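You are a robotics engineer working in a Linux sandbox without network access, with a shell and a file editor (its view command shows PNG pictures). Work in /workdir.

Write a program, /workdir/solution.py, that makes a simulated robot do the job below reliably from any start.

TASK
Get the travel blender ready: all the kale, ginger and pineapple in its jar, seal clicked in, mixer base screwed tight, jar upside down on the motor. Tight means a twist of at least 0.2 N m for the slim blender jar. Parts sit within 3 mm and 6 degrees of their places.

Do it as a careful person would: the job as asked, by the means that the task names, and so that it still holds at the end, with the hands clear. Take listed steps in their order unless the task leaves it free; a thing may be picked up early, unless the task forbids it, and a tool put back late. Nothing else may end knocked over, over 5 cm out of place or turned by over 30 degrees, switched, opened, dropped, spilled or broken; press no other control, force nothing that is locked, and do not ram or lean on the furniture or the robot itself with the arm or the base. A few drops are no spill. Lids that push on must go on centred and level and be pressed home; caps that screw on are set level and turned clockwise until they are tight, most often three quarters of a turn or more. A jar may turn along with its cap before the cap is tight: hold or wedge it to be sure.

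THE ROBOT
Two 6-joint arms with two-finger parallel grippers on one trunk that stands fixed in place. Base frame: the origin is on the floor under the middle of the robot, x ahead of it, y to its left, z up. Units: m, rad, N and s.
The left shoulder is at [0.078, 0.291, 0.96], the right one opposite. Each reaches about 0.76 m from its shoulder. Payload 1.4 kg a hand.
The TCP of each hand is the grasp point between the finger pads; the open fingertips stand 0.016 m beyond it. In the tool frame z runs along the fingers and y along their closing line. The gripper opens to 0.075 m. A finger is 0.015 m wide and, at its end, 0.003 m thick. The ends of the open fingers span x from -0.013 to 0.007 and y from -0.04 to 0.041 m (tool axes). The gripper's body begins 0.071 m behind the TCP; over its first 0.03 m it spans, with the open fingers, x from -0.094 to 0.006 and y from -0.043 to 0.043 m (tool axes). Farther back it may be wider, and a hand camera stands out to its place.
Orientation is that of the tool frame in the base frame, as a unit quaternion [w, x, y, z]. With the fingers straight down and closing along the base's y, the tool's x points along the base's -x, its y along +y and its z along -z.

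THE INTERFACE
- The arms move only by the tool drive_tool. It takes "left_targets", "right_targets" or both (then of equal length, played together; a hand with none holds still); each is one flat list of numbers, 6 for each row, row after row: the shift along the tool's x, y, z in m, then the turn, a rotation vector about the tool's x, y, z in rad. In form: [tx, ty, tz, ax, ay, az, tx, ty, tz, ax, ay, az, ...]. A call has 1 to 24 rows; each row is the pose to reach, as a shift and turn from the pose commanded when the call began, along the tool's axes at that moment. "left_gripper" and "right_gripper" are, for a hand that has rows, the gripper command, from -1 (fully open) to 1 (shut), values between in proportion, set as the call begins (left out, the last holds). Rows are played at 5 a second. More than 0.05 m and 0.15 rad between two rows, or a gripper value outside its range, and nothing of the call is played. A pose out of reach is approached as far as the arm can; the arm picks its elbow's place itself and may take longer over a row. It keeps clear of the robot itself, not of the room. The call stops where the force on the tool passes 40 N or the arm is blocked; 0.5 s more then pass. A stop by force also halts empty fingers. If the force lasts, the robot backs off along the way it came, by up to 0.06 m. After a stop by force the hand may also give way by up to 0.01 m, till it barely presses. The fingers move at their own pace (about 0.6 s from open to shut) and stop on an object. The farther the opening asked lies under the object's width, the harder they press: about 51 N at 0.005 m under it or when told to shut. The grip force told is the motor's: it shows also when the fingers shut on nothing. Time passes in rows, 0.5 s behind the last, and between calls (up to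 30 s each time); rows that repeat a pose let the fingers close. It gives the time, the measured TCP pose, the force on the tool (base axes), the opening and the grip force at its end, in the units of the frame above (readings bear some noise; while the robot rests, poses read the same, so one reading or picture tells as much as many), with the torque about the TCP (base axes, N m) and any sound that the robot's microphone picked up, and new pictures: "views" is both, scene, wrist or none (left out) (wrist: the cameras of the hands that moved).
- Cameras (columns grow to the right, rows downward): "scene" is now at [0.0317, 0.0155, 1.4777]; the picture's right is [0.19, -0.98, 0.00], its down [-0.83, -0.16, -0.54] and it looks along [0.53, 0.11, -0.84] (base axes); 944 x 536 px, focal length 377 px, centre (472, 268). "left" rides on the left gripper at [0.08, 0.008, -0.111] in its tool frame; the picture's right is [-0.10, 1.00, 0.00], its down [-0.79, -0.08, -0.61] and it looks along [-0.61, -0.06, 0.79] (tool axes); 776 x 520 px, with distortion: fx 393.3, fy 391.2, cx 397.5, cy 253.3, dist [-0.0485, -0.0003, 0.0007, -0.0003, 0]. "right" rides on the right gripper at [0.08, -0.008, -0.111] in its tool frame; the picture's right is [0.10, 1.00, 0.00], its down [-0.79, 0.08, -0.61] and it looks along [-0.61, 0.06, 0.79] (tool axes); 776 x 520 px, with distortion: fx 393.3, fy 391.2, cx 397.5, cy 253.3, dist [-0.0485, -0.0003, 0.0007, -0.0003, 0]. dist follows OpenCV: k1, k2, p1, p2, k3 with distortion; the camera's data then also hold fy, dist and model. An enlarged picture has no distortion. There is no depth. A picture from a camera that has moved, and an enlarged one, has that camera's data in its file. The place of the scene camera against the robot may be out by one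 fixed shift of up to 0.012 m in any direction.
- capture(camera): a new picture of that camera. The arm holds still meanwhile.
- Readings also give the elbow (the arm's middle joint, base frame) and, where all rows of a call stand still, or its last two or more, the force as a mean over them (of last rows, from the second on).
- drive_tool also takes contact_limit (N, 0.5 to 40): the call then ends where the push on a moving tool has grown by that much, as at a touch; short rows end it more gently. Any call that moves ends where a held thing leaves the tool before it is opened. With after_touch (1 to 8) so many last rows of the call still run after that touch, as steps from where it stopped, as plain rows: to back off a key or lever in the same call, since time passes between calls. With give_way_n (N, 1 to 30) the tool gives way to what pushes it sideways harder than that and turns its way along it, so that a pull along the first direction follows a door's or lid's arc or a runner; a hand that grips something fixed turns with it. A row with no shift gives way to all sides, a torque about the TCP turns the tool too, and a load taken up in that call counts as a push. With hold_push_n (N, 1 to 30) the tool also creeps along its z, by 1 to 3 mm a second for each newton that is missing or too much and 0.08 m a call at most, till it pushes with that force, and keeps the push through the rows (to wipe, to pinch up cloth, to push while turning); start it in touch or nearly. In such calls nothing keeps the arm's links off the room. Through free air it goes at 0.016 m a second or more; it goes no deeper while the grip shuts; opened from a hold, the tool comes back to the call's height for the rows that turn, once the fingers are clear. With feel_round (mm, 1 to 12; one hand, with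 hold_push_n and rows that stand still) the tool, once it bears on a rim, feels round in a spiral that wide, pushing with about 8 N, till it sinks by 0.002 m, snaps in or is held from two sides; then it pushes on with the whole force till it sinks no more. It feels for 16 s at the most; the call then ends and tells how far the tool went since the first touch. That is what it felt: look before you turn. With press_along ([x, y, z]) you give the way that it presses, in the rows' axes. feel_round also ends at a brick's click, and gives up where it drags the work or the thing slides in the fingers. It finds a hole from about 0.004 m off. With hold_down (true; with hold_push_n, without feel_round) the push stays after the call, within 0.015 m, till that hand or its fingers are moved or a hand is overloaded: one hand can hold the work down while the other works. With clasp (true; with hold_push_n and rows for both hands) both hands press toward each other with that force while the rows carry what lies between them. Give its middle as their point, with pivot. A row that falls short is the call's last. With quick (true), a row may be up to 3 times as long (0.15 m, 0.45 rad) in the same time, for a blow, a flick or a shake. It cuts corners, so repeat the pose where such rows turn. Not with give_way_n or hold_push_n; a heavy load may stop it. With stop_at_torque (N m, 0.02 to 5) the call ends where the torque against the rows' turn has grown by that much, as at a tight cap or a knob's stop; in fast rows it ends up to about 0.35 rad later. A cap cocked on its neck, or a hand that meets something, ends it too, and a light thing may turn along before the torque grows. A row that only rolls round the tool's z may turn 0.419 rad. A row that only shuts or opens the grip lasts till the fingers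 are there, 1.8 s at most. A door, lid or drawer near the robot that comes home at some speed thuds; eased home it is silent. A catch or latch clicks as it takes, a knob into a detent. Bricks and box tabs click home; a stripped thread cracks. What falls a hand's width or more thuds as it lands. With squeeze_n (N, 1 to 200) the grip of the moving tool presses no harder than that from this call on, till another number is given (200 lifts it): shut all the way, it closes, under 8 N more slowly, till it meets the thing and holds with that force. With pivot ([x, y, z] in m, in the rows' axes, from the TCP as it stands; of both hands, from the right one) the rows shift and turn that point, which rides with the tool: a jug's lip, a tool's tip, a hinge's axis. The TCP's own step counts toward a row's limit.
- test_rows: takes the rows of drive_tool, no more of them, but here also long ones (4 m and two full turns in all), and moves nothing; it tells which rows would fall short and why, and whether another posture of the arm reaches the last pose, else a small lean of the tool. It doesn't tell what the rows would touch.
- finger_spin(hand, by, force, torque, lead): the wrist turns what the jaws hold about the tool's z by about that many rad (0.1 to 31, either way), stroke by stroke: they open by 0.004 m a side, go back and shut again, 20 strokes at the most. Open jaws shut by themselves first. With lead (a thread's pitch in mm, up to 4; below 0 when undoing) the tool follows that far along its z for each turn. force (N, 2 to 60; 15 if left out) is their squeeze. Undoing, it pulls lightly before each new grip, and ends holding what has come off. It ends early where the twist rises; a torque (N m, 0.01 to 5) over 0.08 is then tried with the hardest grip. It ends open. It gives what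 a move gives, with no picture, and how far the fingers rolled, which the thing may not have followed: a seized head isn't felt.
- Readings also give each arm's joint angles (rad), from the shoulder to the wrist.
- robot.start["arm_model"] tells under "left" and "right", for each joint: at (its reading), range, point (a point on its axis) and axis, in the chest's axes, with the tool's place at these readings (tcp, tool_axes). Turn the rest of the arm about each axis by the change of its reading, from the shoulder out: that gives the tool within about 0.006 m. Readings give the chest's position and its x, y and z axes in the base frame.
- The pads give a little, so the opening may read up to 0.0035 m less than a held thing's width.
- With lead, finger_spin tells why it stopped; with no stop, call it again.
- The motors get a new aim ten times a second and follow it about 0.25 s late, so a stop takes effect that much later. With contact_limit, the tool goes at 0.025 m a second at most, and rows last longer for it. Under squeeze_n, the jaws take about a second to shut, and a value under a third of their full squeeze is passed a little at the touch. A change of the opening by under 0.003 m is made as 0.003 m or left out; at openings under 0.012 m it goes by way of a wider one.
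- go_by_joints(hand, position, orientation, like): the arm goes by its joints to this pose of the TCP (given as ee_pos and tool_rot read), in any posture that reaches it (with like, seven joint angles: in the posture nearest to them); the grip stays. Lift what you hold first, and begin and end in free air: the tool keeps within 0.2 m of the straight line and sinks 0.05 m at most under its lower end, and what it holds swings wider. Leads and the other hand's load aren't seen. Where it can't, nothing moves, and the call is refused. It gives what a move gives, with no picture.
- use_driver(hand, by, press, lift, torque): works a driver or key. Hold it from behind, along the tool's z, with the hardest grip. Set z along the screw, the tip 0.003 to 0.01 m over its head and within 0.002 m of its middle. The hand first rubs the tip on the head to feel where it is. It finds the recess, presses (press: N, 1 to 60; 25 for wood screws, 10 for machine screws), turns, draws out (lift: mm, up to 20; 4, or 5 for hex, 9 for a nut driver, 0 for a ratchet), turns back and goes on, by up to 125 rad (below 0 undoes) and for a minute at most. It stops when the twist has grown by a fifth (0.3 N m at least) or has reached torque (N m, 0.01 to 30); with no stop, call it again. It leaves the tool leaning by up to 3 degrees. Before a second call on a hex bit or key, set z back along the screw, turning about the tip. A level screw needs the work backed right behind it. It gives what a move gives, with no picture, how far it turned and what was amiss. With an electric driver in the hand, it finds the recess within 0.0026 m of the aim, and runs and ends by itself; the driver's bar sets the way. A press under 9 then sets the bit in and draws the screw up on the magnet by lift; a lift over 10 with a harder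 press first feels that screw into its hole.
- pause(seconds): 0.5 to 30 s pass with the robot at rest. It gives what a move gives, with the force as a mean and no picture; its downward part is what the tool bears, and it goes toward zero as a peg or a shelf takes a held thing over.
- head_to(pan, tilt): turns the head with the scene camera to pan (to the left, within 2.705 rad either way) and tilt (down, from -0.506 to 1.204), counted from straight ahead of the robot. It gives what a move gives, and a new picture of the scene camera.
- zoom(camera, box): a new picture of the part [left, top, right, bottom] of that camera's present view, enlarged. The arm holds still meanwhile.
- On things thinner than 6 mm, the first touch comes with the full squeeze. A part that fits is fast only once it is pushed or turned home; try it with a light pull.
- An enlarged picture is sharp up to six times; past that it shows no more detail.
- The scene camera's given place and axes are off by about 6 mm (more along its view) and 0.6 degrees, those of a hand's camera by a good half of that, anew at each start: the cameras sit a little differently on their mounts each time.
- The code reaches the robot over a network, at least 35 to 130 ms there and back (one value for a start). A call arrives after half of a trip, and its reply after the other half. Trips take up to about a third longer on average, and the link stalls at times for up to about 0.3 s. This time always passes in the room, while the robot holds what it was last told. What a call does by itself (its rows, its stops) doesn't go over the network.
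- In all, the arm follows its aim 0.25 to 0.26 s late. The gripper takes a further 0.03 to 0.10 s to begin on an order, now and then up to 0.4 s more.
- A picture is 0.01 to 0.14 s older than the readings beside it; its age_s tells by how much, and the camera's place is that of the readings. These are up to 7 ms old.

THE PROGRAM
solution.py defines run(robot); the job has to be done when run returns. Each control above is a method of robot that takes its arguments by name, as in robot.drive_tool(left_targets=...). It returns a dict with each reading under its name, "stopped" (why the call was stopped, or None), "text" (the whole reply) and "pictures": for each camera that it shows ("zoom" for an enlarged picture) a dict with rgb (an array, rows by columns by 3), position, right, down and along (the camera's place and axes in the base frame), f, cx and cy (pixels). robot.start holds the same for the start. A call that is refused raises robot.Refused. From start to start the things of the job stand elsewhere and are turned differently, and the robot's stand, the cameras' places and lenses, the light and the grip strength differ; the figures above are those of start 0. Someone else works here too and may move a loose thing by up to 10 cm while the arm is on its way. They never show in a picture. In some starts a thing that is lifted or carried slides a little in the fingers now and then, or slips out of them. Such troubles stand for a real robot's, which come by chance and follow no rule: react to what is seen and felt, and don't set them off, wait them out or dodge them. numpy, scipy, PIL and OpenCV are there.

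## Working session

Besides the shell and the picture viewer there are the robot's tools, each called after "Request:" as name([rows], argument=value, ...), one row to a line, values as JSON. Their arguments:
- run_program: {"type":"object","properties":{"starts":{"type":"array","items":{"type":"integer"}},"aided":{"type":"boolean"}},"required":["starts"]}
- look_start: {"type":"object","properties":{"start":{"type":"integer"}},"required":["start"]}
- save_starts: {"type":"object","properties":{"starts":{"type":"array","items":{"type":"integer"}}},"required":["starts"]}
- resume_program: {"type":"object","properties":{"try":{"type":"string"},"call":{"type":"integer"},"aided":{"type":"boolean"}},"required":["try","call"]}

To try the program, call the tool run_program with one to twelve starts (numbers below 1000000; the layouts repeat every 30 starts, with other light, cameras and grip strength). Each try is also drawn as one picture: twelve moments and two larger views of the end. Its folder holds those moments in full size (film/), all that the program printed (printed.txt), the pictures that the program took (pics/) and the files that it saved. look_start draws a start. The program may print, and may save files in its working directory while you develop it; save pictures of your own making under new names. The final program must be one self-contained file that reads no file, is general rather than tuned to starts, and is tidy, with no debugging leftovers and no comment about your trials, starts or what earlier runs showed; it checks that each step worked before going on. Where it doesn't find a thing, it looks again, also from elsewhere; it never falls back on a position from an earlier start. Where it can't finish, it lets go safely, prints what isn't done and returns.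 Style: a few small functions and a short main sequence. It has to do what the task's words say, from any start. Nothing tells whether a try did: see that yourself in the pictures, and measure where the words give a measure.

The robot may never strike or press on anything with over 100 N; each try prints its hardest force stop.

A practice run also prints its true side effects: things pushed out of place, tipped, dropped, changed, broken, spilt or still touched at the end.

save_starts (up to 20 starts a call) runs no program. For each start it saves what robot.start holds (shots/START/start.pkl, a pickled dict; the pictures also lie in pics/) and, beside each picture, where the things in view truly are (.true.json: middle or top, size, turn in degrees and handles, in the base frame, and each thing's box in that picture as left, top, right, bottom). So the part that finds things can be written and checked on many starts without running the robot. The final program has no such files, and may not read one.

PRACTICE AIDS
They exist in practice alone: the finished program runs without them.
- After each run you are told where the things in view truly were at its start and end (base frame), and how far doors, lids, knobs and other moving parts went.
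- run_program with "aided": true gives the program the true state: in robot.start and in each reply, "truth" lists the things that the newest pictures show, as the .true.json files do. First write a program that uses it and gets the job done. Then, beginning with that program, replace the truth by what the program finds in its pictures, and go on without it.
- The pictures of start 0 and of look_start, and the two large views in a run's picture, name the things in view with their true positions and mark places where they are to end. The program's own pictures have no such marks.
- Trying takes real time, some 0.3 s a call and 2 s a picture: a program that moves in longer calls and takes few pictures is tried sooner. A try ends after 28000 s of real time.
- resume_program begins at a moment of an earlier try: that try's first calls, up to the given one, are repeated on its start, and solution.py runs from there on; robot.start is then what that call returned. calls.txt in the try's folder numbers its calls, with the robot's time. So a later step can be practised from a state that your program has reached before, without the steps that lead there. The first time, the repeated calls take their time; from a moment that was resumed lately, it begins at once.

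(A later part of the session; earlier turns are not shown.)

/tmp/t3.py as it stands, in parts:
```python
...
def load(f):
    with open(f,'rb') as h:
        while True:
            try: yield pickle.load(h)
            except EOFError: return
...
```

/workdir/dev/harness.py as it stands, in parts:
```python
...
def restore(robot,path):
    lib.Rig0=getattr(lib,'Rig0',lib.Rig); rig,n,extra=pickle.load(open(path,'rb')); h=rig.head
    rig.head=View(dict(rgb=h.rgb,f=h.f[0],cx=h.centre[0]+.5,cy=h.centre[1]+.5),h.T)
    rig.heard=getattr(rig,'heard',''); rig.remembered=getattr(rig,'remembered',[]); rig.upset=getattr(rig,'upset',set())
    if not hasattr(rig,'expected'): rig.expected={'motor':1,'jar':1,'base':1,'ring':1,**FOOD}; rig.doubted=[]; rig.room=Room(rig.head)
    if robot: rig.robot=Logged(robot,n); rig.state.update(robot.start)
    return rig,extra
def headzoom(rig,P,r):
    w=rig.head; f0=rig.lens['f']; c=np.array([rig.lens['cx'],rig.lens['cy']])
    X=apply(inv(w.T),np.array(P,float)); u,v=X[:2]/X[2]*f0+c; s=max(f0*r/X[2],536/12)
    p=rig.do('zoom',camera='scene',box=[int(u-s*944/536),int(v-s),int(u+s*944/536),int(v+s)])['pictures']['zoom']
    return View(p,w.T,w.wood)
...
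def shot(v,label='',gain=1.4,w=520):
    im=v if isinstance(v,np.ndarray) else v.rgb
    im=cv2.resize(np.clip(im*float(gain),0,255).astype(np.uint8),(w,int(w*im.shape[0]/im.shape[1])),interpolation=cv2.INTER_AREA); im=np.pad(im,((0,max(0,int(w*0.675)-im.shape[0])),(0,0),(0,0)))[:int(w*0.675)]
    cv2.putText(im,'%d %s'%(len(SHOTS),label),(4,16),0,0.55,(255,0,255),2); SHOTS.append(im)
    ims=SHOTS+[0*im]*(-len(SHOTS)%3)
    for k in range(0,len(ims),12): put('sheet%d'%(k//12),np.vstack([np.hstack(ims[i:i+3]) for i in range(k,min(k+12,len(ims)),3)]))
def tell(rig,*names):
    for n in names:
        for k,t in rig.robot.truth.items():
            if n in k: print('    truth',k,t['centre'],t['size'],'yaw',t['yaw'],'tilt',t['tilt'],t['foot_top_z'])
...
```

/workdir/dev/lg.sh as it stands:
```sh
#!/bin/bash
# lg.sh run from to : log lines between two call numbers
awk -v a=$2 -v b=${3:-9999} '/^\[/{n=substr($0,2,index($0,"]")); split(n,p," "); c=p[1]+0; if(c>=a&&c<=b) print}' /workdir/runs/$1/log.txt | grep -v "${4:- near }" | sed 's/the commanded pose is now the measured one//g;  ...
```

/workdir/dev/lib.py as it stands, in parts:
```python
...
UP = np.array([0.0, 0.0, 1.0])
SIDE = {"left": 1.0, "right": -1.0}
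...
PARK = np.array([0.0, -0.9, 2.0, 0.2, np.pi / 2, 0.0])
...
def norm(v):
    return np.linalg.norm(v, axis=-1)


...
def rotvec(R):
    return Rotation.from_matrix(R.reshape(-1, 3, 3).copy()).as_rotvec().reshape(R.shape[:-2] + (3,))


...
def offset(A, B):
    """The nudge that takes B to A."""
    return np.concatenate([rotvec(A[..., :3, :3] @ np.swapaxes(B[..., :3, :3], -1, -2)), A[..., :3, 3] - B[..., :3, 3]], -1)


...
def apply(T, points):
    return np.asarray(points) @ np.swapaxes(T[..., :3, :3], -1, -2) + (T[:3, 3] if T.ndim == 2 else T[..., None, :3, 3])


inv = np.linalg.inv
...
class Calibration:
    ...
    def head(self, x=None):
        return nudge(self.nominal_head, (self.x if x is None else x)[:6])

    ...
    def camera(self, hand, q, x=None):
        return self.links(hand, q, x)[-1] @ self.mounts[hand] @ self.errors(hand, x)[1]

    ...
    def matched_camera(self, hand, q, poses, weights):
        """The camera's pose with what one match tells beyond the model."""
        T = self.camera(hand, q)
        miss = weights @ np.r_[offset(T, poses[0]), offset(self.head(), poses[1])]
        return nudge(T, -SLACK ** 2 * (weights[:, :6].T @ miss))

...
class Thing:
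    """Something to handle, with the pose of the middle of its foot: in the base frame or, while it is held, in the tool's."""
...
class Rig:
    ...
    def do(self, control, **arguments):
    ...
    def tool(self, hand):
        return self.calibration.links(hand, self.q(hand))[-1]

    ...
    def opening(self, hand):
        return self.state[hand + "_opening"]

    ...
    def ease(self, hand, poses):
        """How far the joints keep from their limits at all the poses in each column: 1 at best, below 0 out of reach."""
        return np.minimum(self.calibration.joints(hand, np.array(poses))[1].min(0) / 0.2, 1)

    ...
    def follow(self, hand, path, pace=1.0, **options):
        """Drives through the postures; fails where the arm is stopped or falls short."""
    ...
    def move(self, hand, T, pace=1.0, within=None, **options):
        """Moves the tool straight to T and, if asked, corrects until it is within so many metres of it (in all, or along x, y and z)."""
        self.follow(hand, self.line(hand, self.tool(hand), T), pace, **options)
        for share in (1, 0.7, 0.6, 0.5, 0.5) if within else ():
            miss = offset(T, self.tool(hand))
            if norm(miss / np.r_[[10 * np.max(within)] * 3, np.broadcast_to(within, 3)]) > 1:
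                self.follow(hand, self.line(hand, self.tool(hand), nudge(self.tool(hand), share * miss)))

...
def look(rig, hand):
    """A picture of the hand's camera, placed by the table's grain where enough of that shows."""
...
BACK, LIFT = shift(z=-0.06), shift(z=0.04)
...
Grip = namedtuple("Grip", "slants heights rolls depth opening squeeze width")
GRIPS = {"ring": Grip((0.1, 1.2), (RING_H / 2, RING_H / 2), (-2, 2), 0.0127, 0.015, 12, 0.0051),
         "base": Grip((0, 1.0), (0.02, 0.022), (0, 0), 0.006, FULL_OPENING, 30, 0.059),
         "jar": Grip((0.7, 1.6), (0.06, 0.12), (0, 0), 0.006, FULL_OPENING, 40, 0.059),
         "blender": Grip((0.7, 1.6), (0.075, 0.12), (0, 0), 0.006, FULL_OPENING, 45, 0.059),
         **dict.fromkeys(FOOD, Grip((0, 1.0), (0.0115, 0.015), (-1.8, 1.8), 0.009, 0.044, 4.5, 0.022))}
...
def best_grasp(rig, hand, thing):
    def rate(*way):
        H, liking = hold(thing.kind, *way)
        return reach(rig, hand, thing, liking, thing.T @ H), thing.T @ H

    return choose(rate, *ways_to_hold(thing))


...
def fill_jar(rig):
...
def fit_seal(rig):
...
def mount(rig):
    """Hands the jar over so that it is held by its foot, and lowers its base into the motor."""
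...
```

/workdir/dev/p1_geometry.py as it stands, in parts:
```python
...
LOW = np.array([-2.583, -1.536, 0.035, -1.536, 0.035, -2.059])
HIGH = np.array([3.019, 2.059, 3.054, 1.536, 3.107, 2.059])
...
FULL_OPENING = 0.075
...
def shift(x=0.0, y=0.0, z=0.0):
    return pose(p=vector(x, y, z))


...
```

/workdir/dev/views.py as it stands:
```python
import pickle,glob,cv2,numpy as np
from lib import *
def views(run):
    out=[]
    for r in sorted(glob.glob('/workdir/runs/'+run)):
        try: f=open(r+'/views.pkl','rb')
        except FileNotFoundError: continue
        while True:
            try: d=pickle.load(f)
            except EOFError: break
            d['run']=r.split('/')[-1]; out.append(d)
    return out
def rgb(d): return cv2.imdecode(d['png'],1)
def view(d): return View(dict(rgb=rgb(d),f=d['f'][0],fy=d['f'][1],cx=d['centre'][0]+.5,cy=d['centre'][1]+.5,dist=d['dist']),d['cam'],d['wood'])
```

```bash
cd /workdir/dev; W=200 ./lg.sh 067_start320 50 118 ' fit [0-9]' | cut -c1-200 | tail -48; W=170 ./lg.sh 067_start320 375 388; cat sheet.py | head -30
```

```text
[ 50 108s] grasp left jar@[ 0.661 -0.05 0.74 ] T[ 0.656 -0.049 0.83 ] z[ 0.88 -0.16 -0.44] 
[ 53 129s] near mot(-,-) bas(2.46,2.46) rin(-,1.96) kal(-,-) kal(-,-) kal(-,-) pin(-,-) pin(-,-) pin(-,-) gin(-,-)
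[ 53 129s] fit jar 0.16 moved [ 0. 0. 0. 2.7 -0.2 0. ] err [1. 0. 1.]
[ 53 129s] close_on left jar@[ 0.664 -0.05 0.74 ] T[ 0.658 -0.049 0.83 ] z[ 0.88 -0.16 -0.44] 
[ 59 139s] closed jar [ 0.7 -0.3 0.4] [ 0. 0.4 -1.7] 0.0595 tilt -0.00
[ 61 140s] in hand jar err [ 0. -0. 0.] open 0.0595 37.5
[ 61 140s] set_down left T[0.335 0.122 0.842] z[ 0.1 -0.89 -0.44] 
[ 65 156s] set down [ 4.849 -3.121 -5.399]
[ 65 156s] leave left 
[ 66 156s] in hand jar err [-2. -2. -5.] open 0.0592 37.3
[ 68 159s] survey 
[ 74 163s] fit jar 0.39 moved [ 0. 0. 0. 6.6 -0.4 0. ] err [ 4. -1. -5.]
[ 74 163s] things motor@[0.549 0.065 0.74 ] jar@[0.348 0.11 0.747] base@[ 0.703 -0.269 0.74 ] ring@[ 0.58 -0.223 0.755] plate@[ 0.58 -0.223 0.74 ] rail@[ 0.588 -0.233 0.74 ] rail@[ 0.573 -0.214 0.74 ]
[ 74 163s] put_in T[0.314 0.219 0.774] z[ 0.03 -0.02 -1. ] left kale@[0.314 0.219 0.752] 
[ 74 163s] plan reach over the jar 1.00
[ 74 163s] take left kale@[0.314 0.219 0.752] T[0.314 0.219 0.774] z[ 0.03 -0.02 -1. ] 
[ 74 163s] grasp left kale@[0.314 0.219 0.752] T[0.314 0.219 0.774] z[ 0.03 -0.02 -1. ] 
[ 78 178s] near mot(-,-) jar(-,2.07) bas(-,-) rin(-,-) kal(-,-) kal(1.41,-) pin(-,-) pin(-,-) pin(-,1.42) gin(-,-)
[ 78 178s] fit kale 0.86 moved [0. 0. 1. 1. 0.1 0. ] err [ 2. -0. 0.]
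[ 78 178s] close_on left kale@[0.315 0.219 0.752] T[0.315 0.219 0.774] z[ 0.03 -0.02 -1. ] 
[ 82 186s] closed kale [-0.3 -0. 0.1] [-0.1 -0.7 0.6] 0.0217 tilt -0.03
[ 84 188s] in hand kale err [7. 3. 1.] open 0.0217 8.3
[ 87 194s] near mot(-,-) bas(-,-) rin(-,-) kal(-,-) kal(-,1.41) pin(1.32,1.41) pin(1.33,1.40) pin(1.31,1.41) gin(0.84,1.09)
[ 87 194s] fit jar 0.20 moved [ 0. 0. 0. -3.9 -2.1 0. ] err [ 0. -3. -5.]
[ 91 200s] in hand kale err [-5. -5. 1.] open 0.0217 8.0
[ 92 200s] [92] drive_tool {'squeeze_n': 200, 'left_gripper': -0.17333333333333334} -> None heard: thud
[ 93 202s] put_in T[ 0.324 -0.049 0.761] z[ 0. 0. -1.] right pineapple@[ 0.324 -0.049 0.74 ] 
[ 93 202s] plan reach over the jar 0.96
[ 93 202s] take right pineapple@[ 0.324 -0.049 0.74 ] T[ 0.324 -0.049 0.761] z[ 0. 0. -1.] 
[ 93 202s] grasp right pineapple@[ 0.324 -0.049 0.74 ] T[ 0.324 -0.049 0.761] z[ 0. 0. -1.] 
[ 98 213s] near mot(-,-) jar(-,1.74) bas(-,-) rin(-,-) kal(-,-) kal(-,-) pin(-,-) pin(1.38,1.41) gin(0.50,-)
[ 98 213s] fit pineapple 0.83 moved [ 0. 0. -1.7 -0.5 0.3 0. ] err [1. 0. 0.]
[ 98 213s] close_on right pineapple@[ 0.324 -0.049 0.74 ] T[ 0.323 -0.049 0.761] z[ 0. 0. -1.] 
[104 222s] closed pineapple [0.4 0.3 0.3] [-0.3 -0.2 -0.1] 0.0239 tilt 0.00
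[106 223s] in hand pineapple err [1. 0. 1.] open 0.0239 4.7
[109 227s] near mot(1.66,-) bas(-,-) rin(-,-) kal(1.41,-) kal(-,1.41) pin(-,-) pin(-,-) gin(-,-)
[109 227s] fit jar 0.20 moved [0. 0. 0. 2.1 2.2 0. ] err [ 3. -1. -5.]
[112 232s] in hand pineapple err [2. 1. 1.] open 0.0239 4.9
[113 232s] [113] drive_tool {'squeeze_n': 200, 'right_gripper': -0.17333333333333334} -> None heard: thud
[114 234s] put_in T[0.455 0.247 0.762] z[-0. 0. -1.] left kale@[0.455 0.247 0.74 ] 
[114 234s] plan reach over the jar 1.01
[114 234s] take left kale@[0.455 0.247 0.74 ] T[0.455 0.247 0.762] z[-0. 0. -1.] 
[114 234s] grasp left kale@[0.455 0.247 0.74 ] T[0.455 0.247 0.762] z[-0. 0. -1.] 
[115 234s] [115] drive_tool {} -> None heard: thud, thud
[118 243s] near mot(-,-) jar(-,0.16) bas(-,-) rin(-,-) kal(1.40,1.41) pin(-,-) pin(-,0.00) gin(-,-)
[118 243s] ! grasp call 118 the jar has been moved
[118 243s] Trying again, since the jar has been moved.
[118 243s] free_hands 
[377 929s] fit jar 0.37 moved [0. 0. 0. 1.4 0.9 0. ] err [2. 2. 0.]
[377 929s] things motor@[0.549 0.065 0.74 ] jar@[0.286 0.181 0.751] base@[ 0.703 -0.269 0.74 ] ring@[ 0.58 -0.223 0.755] plate@[ 0.58 -0.223 0.74 ] rail@[ 0.588 -0.233 0.
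[377 929s] fit_seal 
[377 929s] bring_base base@[ 0.703 -0.269 0.74 ] 
[377 929s] plan stand the base 0.95
[377 929s] relocate base@[ 0.703 -0.269 0.74 ] 
[377 929s] plan move the base 0.44
[377 929s] take right base@[ 0.703 -0.269 0.74 ] T[ 0.699 -0.267 0.766] z[ 0.61 -0.39 -0.69] 
[377 929s] grasp right base@[ 0.703 -0.269 0.74 ] T[ 0.699 -0.267 0.766] z[ 0.61 -0.39 -0.69] 
[381 942s] fit base 0.03 moved [0. 0. 0. 3.6 2.5 0. ] err [-57. -65. 1.]
[381 942s] ! grasp call 381 the base is not where it was seen
[381 942s] Trying again, since the base is not where it was seen.
[381 942s] free_hands 
[383 950s] survey 
[388 950s] fit jar 0.37 moved [0. 0. 0. 0. 0. 0.] err [2. 2. 0.]
[388 950s] things motor@[0.549 0.065 0.74 ] jar@[0.286 0.181 0.751] base@[ 0.764 -0.203 0.74 ] ring@[ 0.58 -0.223 0.755] plate@[ 0.58 -0.223 0.74 ] rail@[ 0.588 -0.233 0.
[388 950s] fit_seal 
[388 950s] bring_base base@[ 0.764 -0.203 0.74 ] 
[388 950s] plan stand the base 0.95
[388 950s] relocate base@[ 0.764 -0.203 0.74 ] 
[388 950s] plan move the base -0.31
[388 950s] ! relocate call 388 there is no room to move the base
[388 950s] Trying again, since there is no room to move the base.
[388 950s] free_hands 
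"""sheet.py run:from-to ... -> pics/a.png with the kept views (whole pictures or crops)"""
import sys; from views import *; import data
ims=[];labels=[]; size=int(sys.argv[1]); r=float(sys.argv[2])
for a in sys.argv[3:]:
    run,*rng=a.split(':'); rng=rng or ['0-9999']; want=rng[1:] ; lo,hi=map(int,(rng[0].split('-')*2)[:2])
    for d in views(run):
        if lo<=d['n']<=hi and d['label']!='sight' and (not want or d['kind'] in want or d['label'] in want):
            v=view(d); dist=norm(d['T'][:3,3]-v.T[:3,3])
            ims.append(data.crop(v,d['kind'],d['T'],size,r=v.f[0]*r/dist if r else None)); labels.append('%s %d %s'%(d['run'][9:],d['n'],d['label']))
data.save('a',ims,min(len(ims),1600//size),labels); print(len(ims))
```

```bash
cd /workdir/dev; python3 sheet.py 400 0.12 067_start320:109-118; cat > q5.py <<'E'
from views import *
for d in views('067_start320'):
    if 108<=d['n']<=125:
        print(d['n'],d['label'],d['tools']['right'][:3].round(3).tolist(),[(t['name'][-9:],t['centre'],t['tilt']) for t in d['truth'] if 'jar' in t['name'] or 'pine' in t['name']])
E
PYTHONPATH=.:$PYTHONPATH python3 q5.py; sed -n '112,118p' ../runs/067_start320/calls.txt
```

```text
3
109 confirm [[-0.513, -0.839, 0.182, 0.342], [-0.789, 0.544, 0.285, 0.105], [-0.338, 0.003, -0.941, 0.962]] [('pple cube', [0.342, 0.109, 0.953], 19), ('pple cube', [0.44, -0.041, 0.752], 0), ('pple cube', [0.45, 0.034, 0.752], 0), ('ender jar', [0.343, 0.117, 0.829], 180)]
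109 confirm [[-0.513, -0.839, 0.182, 0.342], [-0.789, 0.544, 0.285, 0.105], [-0.338, 0.003, -0.941, 0.962]] [('pple cube', [0.342, 0.109, 0.953], 19), ('pple cube', [0.44, -0.041, 0.752], 0), ('pple cube', [0.45, 0.034, 0.752], 0), ('ender jar', [0.343, 0.117, 0.829], 180)]
112 release [[-0.507, -0.842, 0.184, 0.344], [-0.791, 0.539, 0.288, 0.107], [-0.342, 0.0, -0.94, 0.922]] [('pple cube', [0.344, 0.111, 0.912], 19), ('pple cube', [0.44, -0.041, 0.752], 0), ('pple cube', [0.45, 0.034, 0.752], 0), ('ender jar', [0.343, 0.117, 0.829], 180)]
125 candida [[0.263, 0.006, 0.965, 0.308], [-0.002, 1.0, -0.006, -0.302], [-0.965, -0.0, 0.263, 1.309]] [('pple cube', [0.485, -0.161, 0.757], 162), ('pple cube', [0.432, -0.046, 0.752], 0), ('pple cube', [0.485, 0.086, 0.752], 0), ('ender jar', [0.497, -0.123, 0.77], 90)]
112 232.0 s capture
113 233.2 s drive_tool
114 234.5 s drive_tool
115 239.0 s drive_tool
116 242.7 s drive_tool
117 242.8 s capture
118 244.2 s zoom
```

View /workdir/pics/a.png

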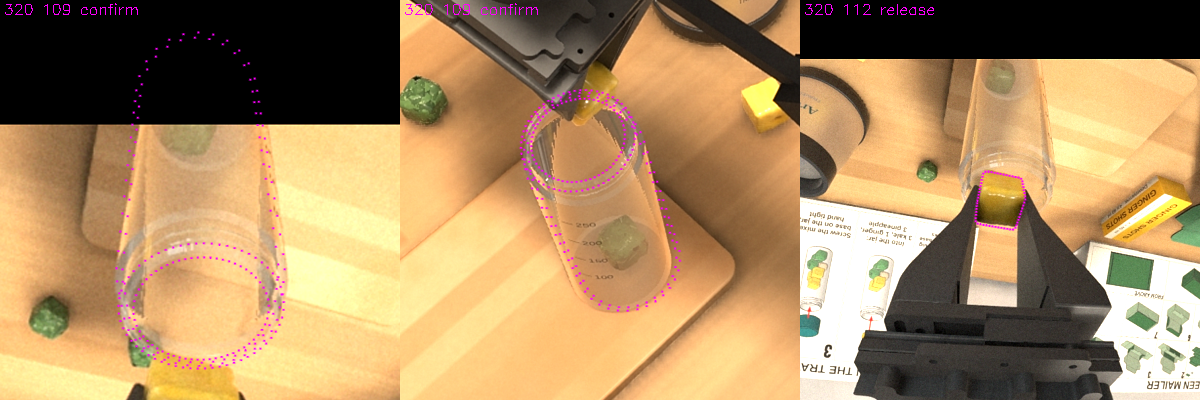

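```bash
cd /workdir/dev; cat > ../solution.py <<'E'
import sys; sys.path.insert(0,'/workdir/dev')
from harness import *
def run(robot):
    rig,_=restore(robot,'/workdir/runs/067_start320/cal.pkl')
    for k in range(2):
        v=headzoom(rig,[0.345,0.115,0.88],0.08); shot(v); shot(look(rig,'right')); tell(rig,'jar')
        if k==0: rig.move('right',LIFT@rig.tool('right'),0.6)
    rig.do('pause',seconds=2); shot(headzoom(rig,[0.345,0.115,0.88],0.08)); tell(rig,'jar')
E
```

```text
(no output)
```

Request:
resume_program(try="067_start320", call=113, aided=true)

```text
start 320: the program ran to its end; ended at 243 s after 7 calls; force stops 0; side effects: tb jar is still touched; picture: runs/068_start320/film.png
truly, at the start (base frame, m): small mixer base middle [0.703, -0.267, 0.758], turned 24.0 degrees; pineapple cube middle [0.323, -0.047, 0.752], turned 144.0 degrees; pineapple cube middle [0.44, -0.041, 0.752], turned 160.0 degrees; pineapple cube middle [0.45, 0.034, 0.752], turned 27.0 degrees; ginger nub middle [0.502, -0.113, 0.751], turned -52.0 degrees; kale wad middle [0.455, 0.25, 0.752], turned -110.0 degrees; kale wad middle [0.313, 0.221, 0.764], turned -52.0 degrees; kale wad middle [0.501, 0.193, 0.752], turned 109.0 degrees; seal ring middle [0.581, -0.222, 0.757], turned -54.0 degrees; slim blender jar middle [0.663, -0.048, 0.817], turned 157.0 degrees; small chopping board middle [0.311, 0.179, 0.746], turned -44.0 degrees; travel blender motor middle [0.548, 0.067, 0.791], turned -45.0 degrees; drying rest middle [0.581, -0.222, 0.747], turned -54.0 degrees; ginger shot pack middle [0.244, 0.407, 0.758], turned 43.0 degrees
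truly, at the end (base frame, m): small mixer base middle [0.703, -0.267, 0.758], turned 24.0 degrees; pineapple cube middle [0.337, 0.107, 0.809], turned 107.0 degrees; pineapple cube middle [0.44, -0.041, 0.752], turned 160.0 degrees; pineapple cube middle [0.45, 0.034, 0.752], turned 27.0 degrees; kale wad middle [0.455, 0.25, 0.752], turned -110.0 degrees; kale wad middle [0.357, 0.12, 0.809], turned 122.0 degrees; kale wad middle [0.501, 0.193, 0.752], turned 109.0 degrees; slim blender jar middle [0.345, 0.115, 0.871], turned 78.0 degrees; small chopping board middle [0.311, 0.179, 0.746], turned -44.0 degrees; travel blender motor middle [0.548, 0.067, 0.791], turned -45.0 degrees; ginger shot pack middle [0.244, 0.407, 0.758], turned 43.0 degrees; green mailer right inner wall middle [0.094, 0.311, 0.741], turned to 0.0 degrees (shut 90.0, open 0.0); leaflet middle [0.736, 0.286, 0.873], turned -43.0 degrees
truly, parts that move: green mailer back wall turns from 90 (shut) to 0 (open) degrees: -0 at the start, -0 to -0 on the way, -0 at the end; green mailer lid turns from 90 (shut) to 0 (open) degrees: -0 at the start, -0 to -0 on the way, -0 at the end; green mailer tuck flap turns from 90 (shut) to 0 (open) degrees: 0 at the start, 0 to 0 on the way, 0 at the end; green mailer right inner wall turns from 90 (shut) to 0 (open) degrees: 0 at the start, 0 to 0 on the way, 0 at the end; green mailer right lid wing turns from 90 (shut) to 0 (open) degrees: 0 at the start, 0 to 0 on the way, 0 at the end
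    truth slim blender jar [0.345, 0.115, 0.831] [0.06, 0.06, 0.155] yaw 78.0 tilt 178 [0.752, 0.91]
    truth slim blender jar [0.345, 0.115, 0.871] [0.06, 0.06, 0.155] yaw 78.0 tilt 178 [0.793, 0.95]
    truth slim blender jar [0.345, 0.115, 0.871] [0.06, 0.06, 0.155] yaw 78.0 tilt 179 [0.793, 0.95]
```

```bash
cd /workdir/dev; python3 sheet.py 400 0.07 067_start319:419-452:hold
```

```text
8
```

View /workdir/pics/a.png

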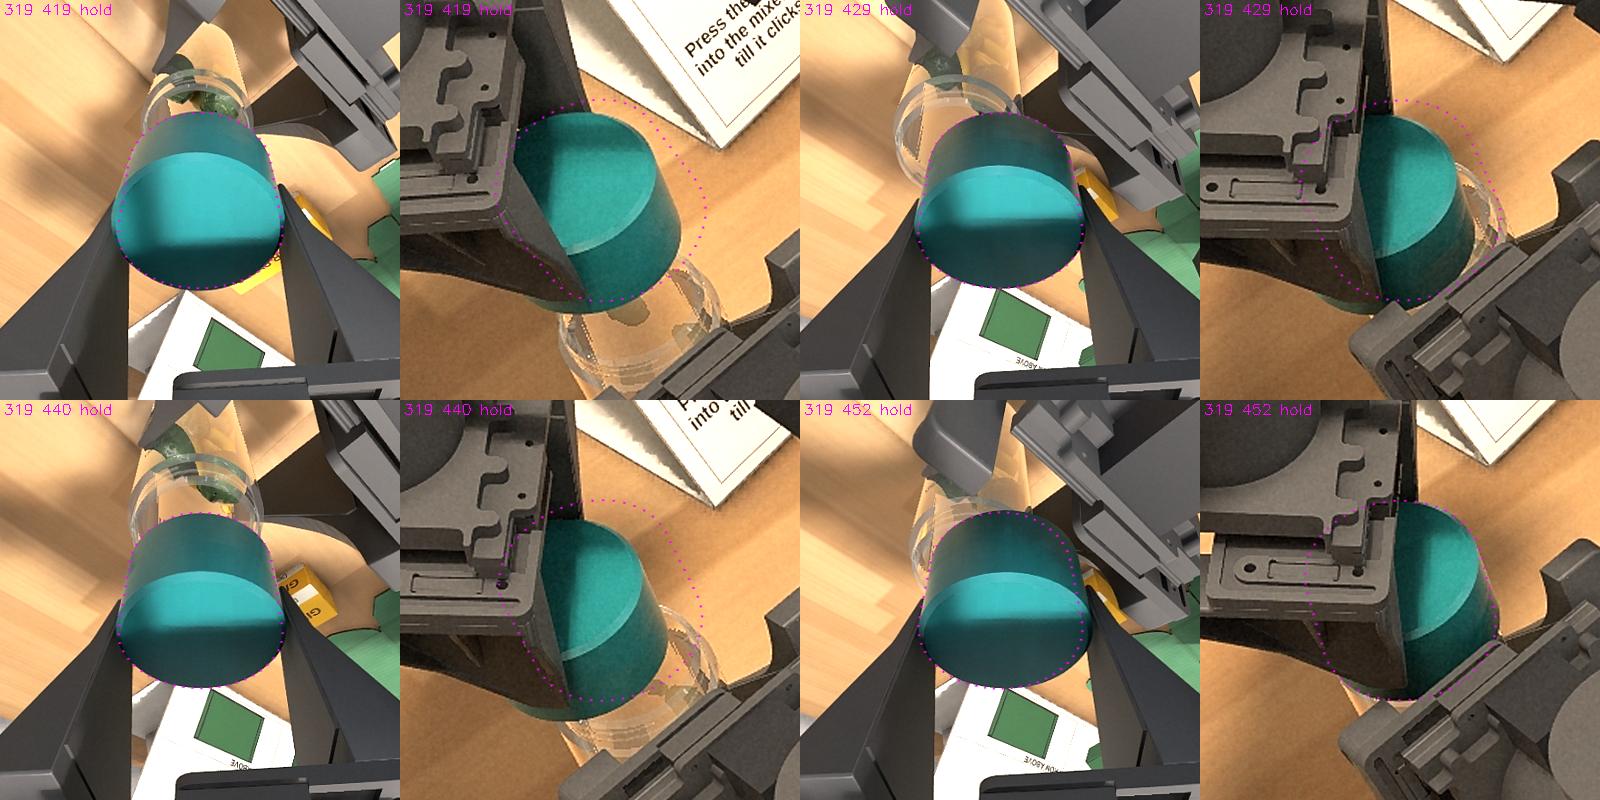

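```bash
cd /workdir/dev; ./lg.sh 067_start319 417 420; cat > q5.py <<'E'
from views import *
for d in views('067_start319'):
    if 380<=d['n']<=500 and d['kind']=='base' and 'hand' in d:
        X=inv(d['tools'][d['hand']])@d['cam']
        if norm(X[:3,3])<0.2:
            b=[t for t in d['truth'] if 'mixer' in t['name']][0]
            print(d['n'],d['hand'],(X[:3,3]*1000).round(1),np.degrees(rotvec(X[:3,:3])).round(1),'true in tool',(apply(inv(d['tools'][d['hand']]),np.array(b['centre']))*1000).round(),b['tilt'],'prior',(apply(inv(d['tools'][d['hand']])@d['T0'],0.018*UP)*1000).round(),'fit',(apply(inv(d['tools'][d['hand']])@d['T'],0.018*UP)*1000).round(),np.degrees(np.arccos(d['T'][2,2])).round())
for n in ('cal','fill_jar','fit_seal','screw_base'):
    from harness import restore
    rig,_=restore(None,'../runs/067_start319/%s.pkl'%n); print(n,rig.off.round(),len(rig.calibration.matches['left']),(rig.calibration.x[6:24].reshape(3,6)*1000).round().tolist())
E
PYTHONPATH=.:$PYTHONPATH python3 q5.py
```

```text
[417 647s] seat left T[0.391 0.212 0.929] z[ 0. -0. -1.] 
[419 647s] fit 0.34 [ 0.5 -3.2 -0.2 1.6 -1. 1. ]
[419 647s] fit 0.34 [ 0.5 9.8 0.1 4.6 -4.1 -0.2]
[419 647s] fit 0.22 [ 0.2 8.7 0. 1.5 -3.1 3. ]
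[419 647s] hold base [0.52 0.61 0.69 0.37]
[419 647s] hold moved 11.6 before err [ 0. 0. -3.] after err [ 5. -7. -2.]
387 right [  83.2   -6.  -110.6] [-30.5 -27.6  81.2] true in tool [ 4.  5. 13.] 89 prior [1. 0. 9.] fit [ 1.  3. 13.] 89.0
392 right [  82.9   -6.  -110.4] [-30.5 -27.6  81.1] true in tool [ 3.  5. 12.] 89 prior [ 1.  3. 13.] fit [-0.  2. 12.] 88.0
419 left [  85.7    5.9 -114.6] [-27.  -31.1  91.9] true in tool [-0.  3.  7.] 179 prior [ 1.  0. 10.] fit [ 8. -4.  9.] 170.0
429 left [  86.4    5.8 -115.7] [-26.6 -31.2  91.8] true in tool [0. 4. 7.] 177 prior [ 8. -4.  6.] fit [10. -5.  8.] 180.0
440 left [  86.9    4.2 -114.6] [-25.8 -31.6  92.3] true in tool [0. 3. 6.] 179 prior [10. -5.  5.] fit [12. -9.  9.] 179.0
452 left [  81.3    8.  -113.7] [-28.6 -31.3  91.5] true in tool [-1.  3.  7.] 179 prior [11. -9.  5.] fit [ 1. -2. 11.] 174.0
466 left [  81.7    8.6 -113.7] [-28.5 -31.1  91.8] true in tool [1. 4. 5.] 178 prior [ 1. -2.  7.] fit [3. 0. 9.] 179.0
498 left [  81.6    8.4 -112.9] [-28.5 -31.2  91.5] true in tool [-0.  4.  8.] 178 prior [0. 0. 9.] fit [ 0.  0. 11.] 177.0
cal [ 3. -1. -1.] 8 [[5.0, 2.0, -0.0, 23.0, 38.0, 51.0], [-0.0, 5.0, -0.0, 0.0, 1.0, -2.0], [-1.0, -2.0, -1.0, 8.0, -2.0, -4.0]]
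fill_jar [ 3. -1. -1.] 19 [[6.0, -2.0, 4.0, 24.0, 38.0, 53.0], [0.0, 5.0, 0.0, 0.0, 1.0, -3.0], [-1.0, -3.0, -1.0, 9.0, -3.0, -4.0]]
fit_seal [ 3. -1. -1.] 26 [[6.0, 2.0, 4.0, 23.0, 37.0, 52.0], [-0.0, 5.0, -1.0, 0.0, 1.0, -3.0], [-1.0, -6.0, -2.0, 9.0, -2.0, -4.0]]
screw_base [ 3. -1. -1.] 33 [[7.0, 1.0, 5.0, 21.0, 36.0, 54.0], [1.0, 4.0, -1.0, 0.0, 1.0, -3.0], [0.0, -6.0, -2.0, 9.0, -2.0, -4.0]]
```

```bash
cd /workdir/dev; cat > q5.py <<'E'
from harness import *
import glob,gc
rows=[]
for f in sorted(glob.glob('../runs/06[07]_*/mount.pkl')):
    rig=pickle.load(open(f,'rb'))[0] if 0 else restore(None,f)[0]; c=rig.calibration
    for h in SIDE:
        for k,(q,poses,w) in enumerate(c.matches[h]):
            T=c.camera(h,q); miss=w@np.r_[offset(T,poses[0]),offset(c.head(),poses[1])]; d=offset(c.matched_camera(h,q,poses,w),T)
            rows.append((norm(miss),norm(d[:3])*1000,norm(d[3:])*1000,int(f[17:20]),k))
    del rig; gc.collect()
R=np.array(rows); print(len(R)); print(np.percentile(R[:,:3],[25,50,75,90,97,99],axis=0).round(1)); print(R[np.argsort(-R[:,2])[:22]].round(1))
E
PYTHONPATH=.:$PYTHONPATH python3 q5.py
```

```text
962
[[ 1.8  2.8  0.5]
 [ 2.3  3.9  0.7]
 [ 3.   5.5  1.1]
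 [ 3.9  7.   1.4]
 [ 5.8  9.7  2.3]
 [13.2 20.3  4.5]]
[[ 32.2  18.5  14.6 338.   34. ]
 [ 27.7   6.4  12.6 326.   29. ]
 [ 21.2  21.6   9.8 319.   13. ]
 [ 27.5  43.4   8.3 326.   19. ]
 [ 17.1  24.1   8.  312.   15. ]
 [ 21.   38.3   8.  324.   23. ]
 [ 22.2  44.1   6.6 319.   28. ]
 [ 16.7  29.3   5.7 319.   27. ]
 [ 13.4  20.6   5.1 319.   11. ]
 [ 12.4  23.7   4.6 319.   26. ]
 [ 13.   14.2   4.5 313.    9. ]
 [  8.6   6.5   4.5 325.   17. ]
 [ 13.1  17.3   4.4 319.   22. ]
 [ 15.   31.6   3.9 325.   16. ]
 [  7.5   5.5   3.3 315.    9. ]
 [  5.5   6.5   3.1 317.   10. ]
 [  7.5  12.3   3.  321.   17. ]
 [  6.    5.    3.  338.   25. ]
 [  5.9   6.4   3.  318.   25. ]
 [  5.7   8.1   2.9 318.   23. ]
 [  7.6   6.4   2.8 318.   37. ]
 [  5.2   9.6   2.6 313.   21. ]]
```

```bash
cd /workdir/dev; cat > ../solution.py <<'E'
import sys; sys.path.insert(0,'/workdir/dev')
from harness import *
def run(robot):
    rig,_=restore(robot,'/workdir/runs/067_start325/fit_seal.pkl'); rig.things=[t for t in rig.things if t.kind!='base']
    q0=rig.q('left'); print(q0,PARK,rig.q('right'))
    for k in range(1,9):
        rig.follow('left',[q0+(PARK-q0)*k/8],0.6); v=look(rig,'left'); b=rig.robot.truth['small mixer base']
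        print(k,rig.tool('left')[:3,3].round(3),rig.tool('left')[:3,2].round(2),(apply(inv(rig.tool('left')),np.array(b['centre']))*1000).round(),rig.opening('left'),rig.state['left_finger_force'])
E
```

```text
(no output)
```

Request:
resume_program(try="067_start325", call=356, aided=true)

```text
start 325: the program ran to its end; ended at 601 s after 16 calls; force stops 0; side effects: none; picture: runs/069_start325/film.png
truly, at the start (base frame, m): small mixer base middle [0.466, -0.006, 0.758], turned 136.0 degrees; pineapple cube middle [0.284, 0.091, 0.752], turned -166.0 degrees; pineapple cube middle [0.501, 0.26, 0.752], turned -68.0 degrees; pineapple cube middle [0.256, 0.39, 0.752], turned 99.0 degrees; ginger nub middle [0.366, -0.012, 0.751], turned 1.0 degrees; kale wad middle [0.432, 0.334, 0.752], turned -162.0 degrees; kale wad middle [0.374, 0.354, 0.752], turned 82.0 degrees; kale wad middle [0.438, 0.102, 0.752], turned 70.0 degrees; seal ring middle [0.675, -0.069, 0.757], turned -77.0 degrees; slim blender jar middle [0.61, 0.058, 0.817], turned 139.0 degrees; small chopping board middle [0.339, 0.219, 0.746], turned -45.0 degrees; travel blender motor middle [0.548, 0.138, 0.791], turned -45.0 degrees; ginger shot pack middle [0.244, 0.477, 0.758], turned 43.0 degrees; leaflet middle [0.669, 0.322, 0.873], turned -54.0 degrees
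truly, at the end (base frame, m): small mixer base middle [0.394, 0.083, 0.765], turned 77.0 degrees; pineapple cube middle [0.32, 0.196, 0.791], turned 132.0 degrees; pineapple cube middle [0.324, 0.207, 0.835], turned 166.0 degrees; kale wad middle [0.306, 0.216, 0.79], turned -140.0 degrees; kale wad middle [0.319, 0.192, 0.814], turned 114.0 degrees; kale wad middle [0.303, 0.211, 0.813], turned -166.0 degrees; seal ring middle [0.394, 0.083, 0.767], turned 151.0 degrees; slim blender jar middle [0.316, 0.205, 0.829], turned 143.0 degrees
truly, parts that move: green mailer back wall turns from 90 (shut) to 0 (open) degrees: -0 at the start, -0 to -0 on the way, -0 at the end; green mailer lid turns from 90 (shut) to 0 (open) degrees: -0 at the start, -0 to -0 on the way, -0 at the end; green mailer tuck flap turns from 90 (shut) to 0 (open) degrees: 0 at the start, 0 to 0 on the way, 0 at the end
[ 0.419 -0.082  2.576 -1.023  0.485  0.213] [ 0.     -0.9     2.      0.2     1.5708  0.    ] [-0.016 -0.902  2.004  0.199  1.552  0.   ]
1 [0.341 0.04  1.077] [ 0.27 -0.96  0.09] [ 1. -6. 12.] 0.0589 30.0
2 [0.372 0.065 1.118] [ 0.45 -0.89  0.12] [ 1. -6. 11.] 0.0589 29.3
  [323] drive_tool {} -> stopped in row 3 (left hand): the held thing left the tool; the commanded pose is now the measured one heard: thud, thud | stopped in row 3 (left hand): the held thing left the tool; the commanded pose is now the measured one
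3 [0.387 0.099 1.162] [ 0.59 -0.79  0.17] [394.  -4. -52.] 0.0355 0.0
4 [0.396 0.138 1.199] [ 0.73 -0.66  0.19] [433. -42. -46.] 0.0 2.3
5 [0.389 0.178 1.237] [ 0.83 -0.51  0.23] [471. -83. -57.] 0.0 2.1
6 [0.372 0.224 1.269] [ 0.91 -0.33  0.25] [ 504. -129.  -60.] 0.0 1.9
7 [0.342 0.265 1.296] [ 0.95 -0.16  0.28] [ 533. -171.  -70.] 0.0 2.2
8 [0.301 0.304 1.319] [0.95 0.03 0.31] [ 557. -215.  -89.] 0.0 2.3
```

```bash
cd /workdir/dev; cat > q5.py <<'E'
from harness import *
rig,_=restore(None,'../runs/067_start320/fill_jar.pkl')
for h in SIDE: rig.state[h+'_joint angles']=np.insert(PARK,2,0)
rig.things=[]
for name,grip in [('now',GRIPS['base']),('ext',Grip((0,1.2),(0.02,0.03),(0,0),0.011,FULL_OPENING,30,0.059))]:
    GRIPS['base']=grip
    for r in (0.64,0.66,0.68,0.7,0.72,0.74):
        b=Thing('base',shift(0.06+r,-0.3,0.74)); s,G=best_grasp(rig,'right',b); print(name,r,'%.2f'%s,G[:3,2].round(2),G[2,3].round(3),'ease %.2f'%rig.ease('right',[G[None]])[0],end=' | ')
    print()
for kind,z in (('ring',0.755),('kale',0.74),('jar',0.74)):
    for r in (0.62,0.66,0.68,0.7,0.72,0.74,0.78):
        b=Thing(kind,shift(0.06+r,-0.3,z)); s,G=best_grasp(rig,'right',b); print(kind,r,'%.2f'%s,end=' | ')
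    print()
print(LOW,HIGH)
E
PYTHONPATH=.:$PYTHONPATH python3 q5.py; sed -n '/^def joints/,/^$/p' p1_geometry.py; grep -n "someone\|moved" -l ../runs/0[5-6]*/printed.txt | wc -l; grep -h "^  ! .*\(moved\|not where\)" ../runs/0[5-6]*/printed.txt | sed 's/call [0-9]*//' | sort | uniq -c
```

```text
now 0.64 0.68 [ 0.57 -0.53 -0.63] 0.765 ease 0.94 | now 0.66 -0.44 [ 0.57 -0.56 -0.6 ] 0.765 ease -0.41 | now 0.68 -11.68 [ 0.69 -0.47 -0.55] 0.765 ease 0.29 | now 0.7 -11.22 [ 0.66 -0.51 -0.55] 0.765 ease -1.77 | now 0.72 -12.60 [ 0.66 -0.51 -0.55] 0.763 ease -3.31 | now 0.74 -14.91 [ 0.68 -0.43 -0.59] 0.764 ease -4.94 | 
ext 0.64 0.87 [ 0.58 -0.52 -0.63] 0.776 ease 1.00 | ext 0.66 0.38 [ 0.61 -0.58 -0.54] 0.776 ease 0.57 | ext 0.68 -6.74 [ 0.7  -0.61 -0.37] 0.772 ease 1.00 | ext 0.7 -15.57 [ 0.76 -0.52 -0.39] 0.764 ease 0.65 | ext 0.72 -20.99 [ 0.76 -0.49 -0.42] 0.766 ease -0.84 | ext 0.74 -21.46 [ 0.76 -0.51 -0.41] 0.772 ease -2.43 | 
ring 0.62 0.90 | ring 0.66 0.72 | ring 0.68 0.47 | ring 0.7 -0.52 | ring 0.72 -4.43 | ring 0.74 -7.07 | ring 0.78 -7.30 | 
kale 0.62 0.88 | kale 0.66 -0.11 | kale 0.68 -2.69 | kale 0.7 -6.64 | kale 0.72 -7.21 | kale 0.74 -8.17 | kale 0.78 -8.32 | 
jar 0.62 1.00 | jar 0.66 -0.80 | jar 0.68 -9.20 | jar 0.7 -17.55 | jar 0.72 -28.70 | jar 0.74 -39.90 | jar 0.78 -51.67 | 
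[-2.583 -1.536  0.035 -1.536  0.035 -2.059] [3.019 2.059 3.054 1.536 3.107 2.059]
def joints(hand, T):
    """The joint angles for tool poses, and the elbow's margin to full stretch (below 0: out of reach)."""
    s = SIDE[hand]
    wrist = T[..., :3, 3] + T[..., :3, :3] @ WRIST_IN_TOOL - [0.06, 0.3 * s, 0.96]
    heading = bearing(wrist)
    R = rot(vector(0, 0, -heading)) @ T[..., :3, :3]
    pitch = (np.arctan2(R[..., 0, 2], R[..., 2, 2]) + 1) % (2 * np.pi) - 1
    swing = np.arcsin(np.clip(R[..., 1, 2], -1, 1))
    roll = np.arctan2(R[..., 1, 0], R[..., 1, 1])
    x = norm(wrist[..., :2]) - 0.02 - WRIST_LINK * np.sin(pitch)
    z = wrist[..., 2] - WRIST_LINK * np.cos(pitch)
    cosine = (x * x + z * z - UPPER_ARM ** 2 - FOREARM ** 2) / (2 * UPPER_ARM * FOREARM)
    bend = np.arccos(np.clip(cosine, -1, 1))
    lift = np.arctan2(x, z) - np.arctan2(FOREARM * np.sin(bend), UPPER_ARM + FOREARM * np.cos(bend))
    elbow = bend + FOREARM_BEND
    return np.stack([-s * heading, lift, elbow, pitch - lift - elbow, np.pi / 2 + s * swing, -s * roll], -1), 2 * (0.985 - cosine)

4
      2   ! grasp  the base has been moved
      1   ! grasp  the base is not where it was seen
      1   ! grasp  the jar has been moved
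      2   ! grasp  the jar is not where it was seen
      1   ! grasp  the kale has been moved
     11   ! grasp  the ring is not where it was seen
      3   ! press_seal  the base is not where it was seen
```

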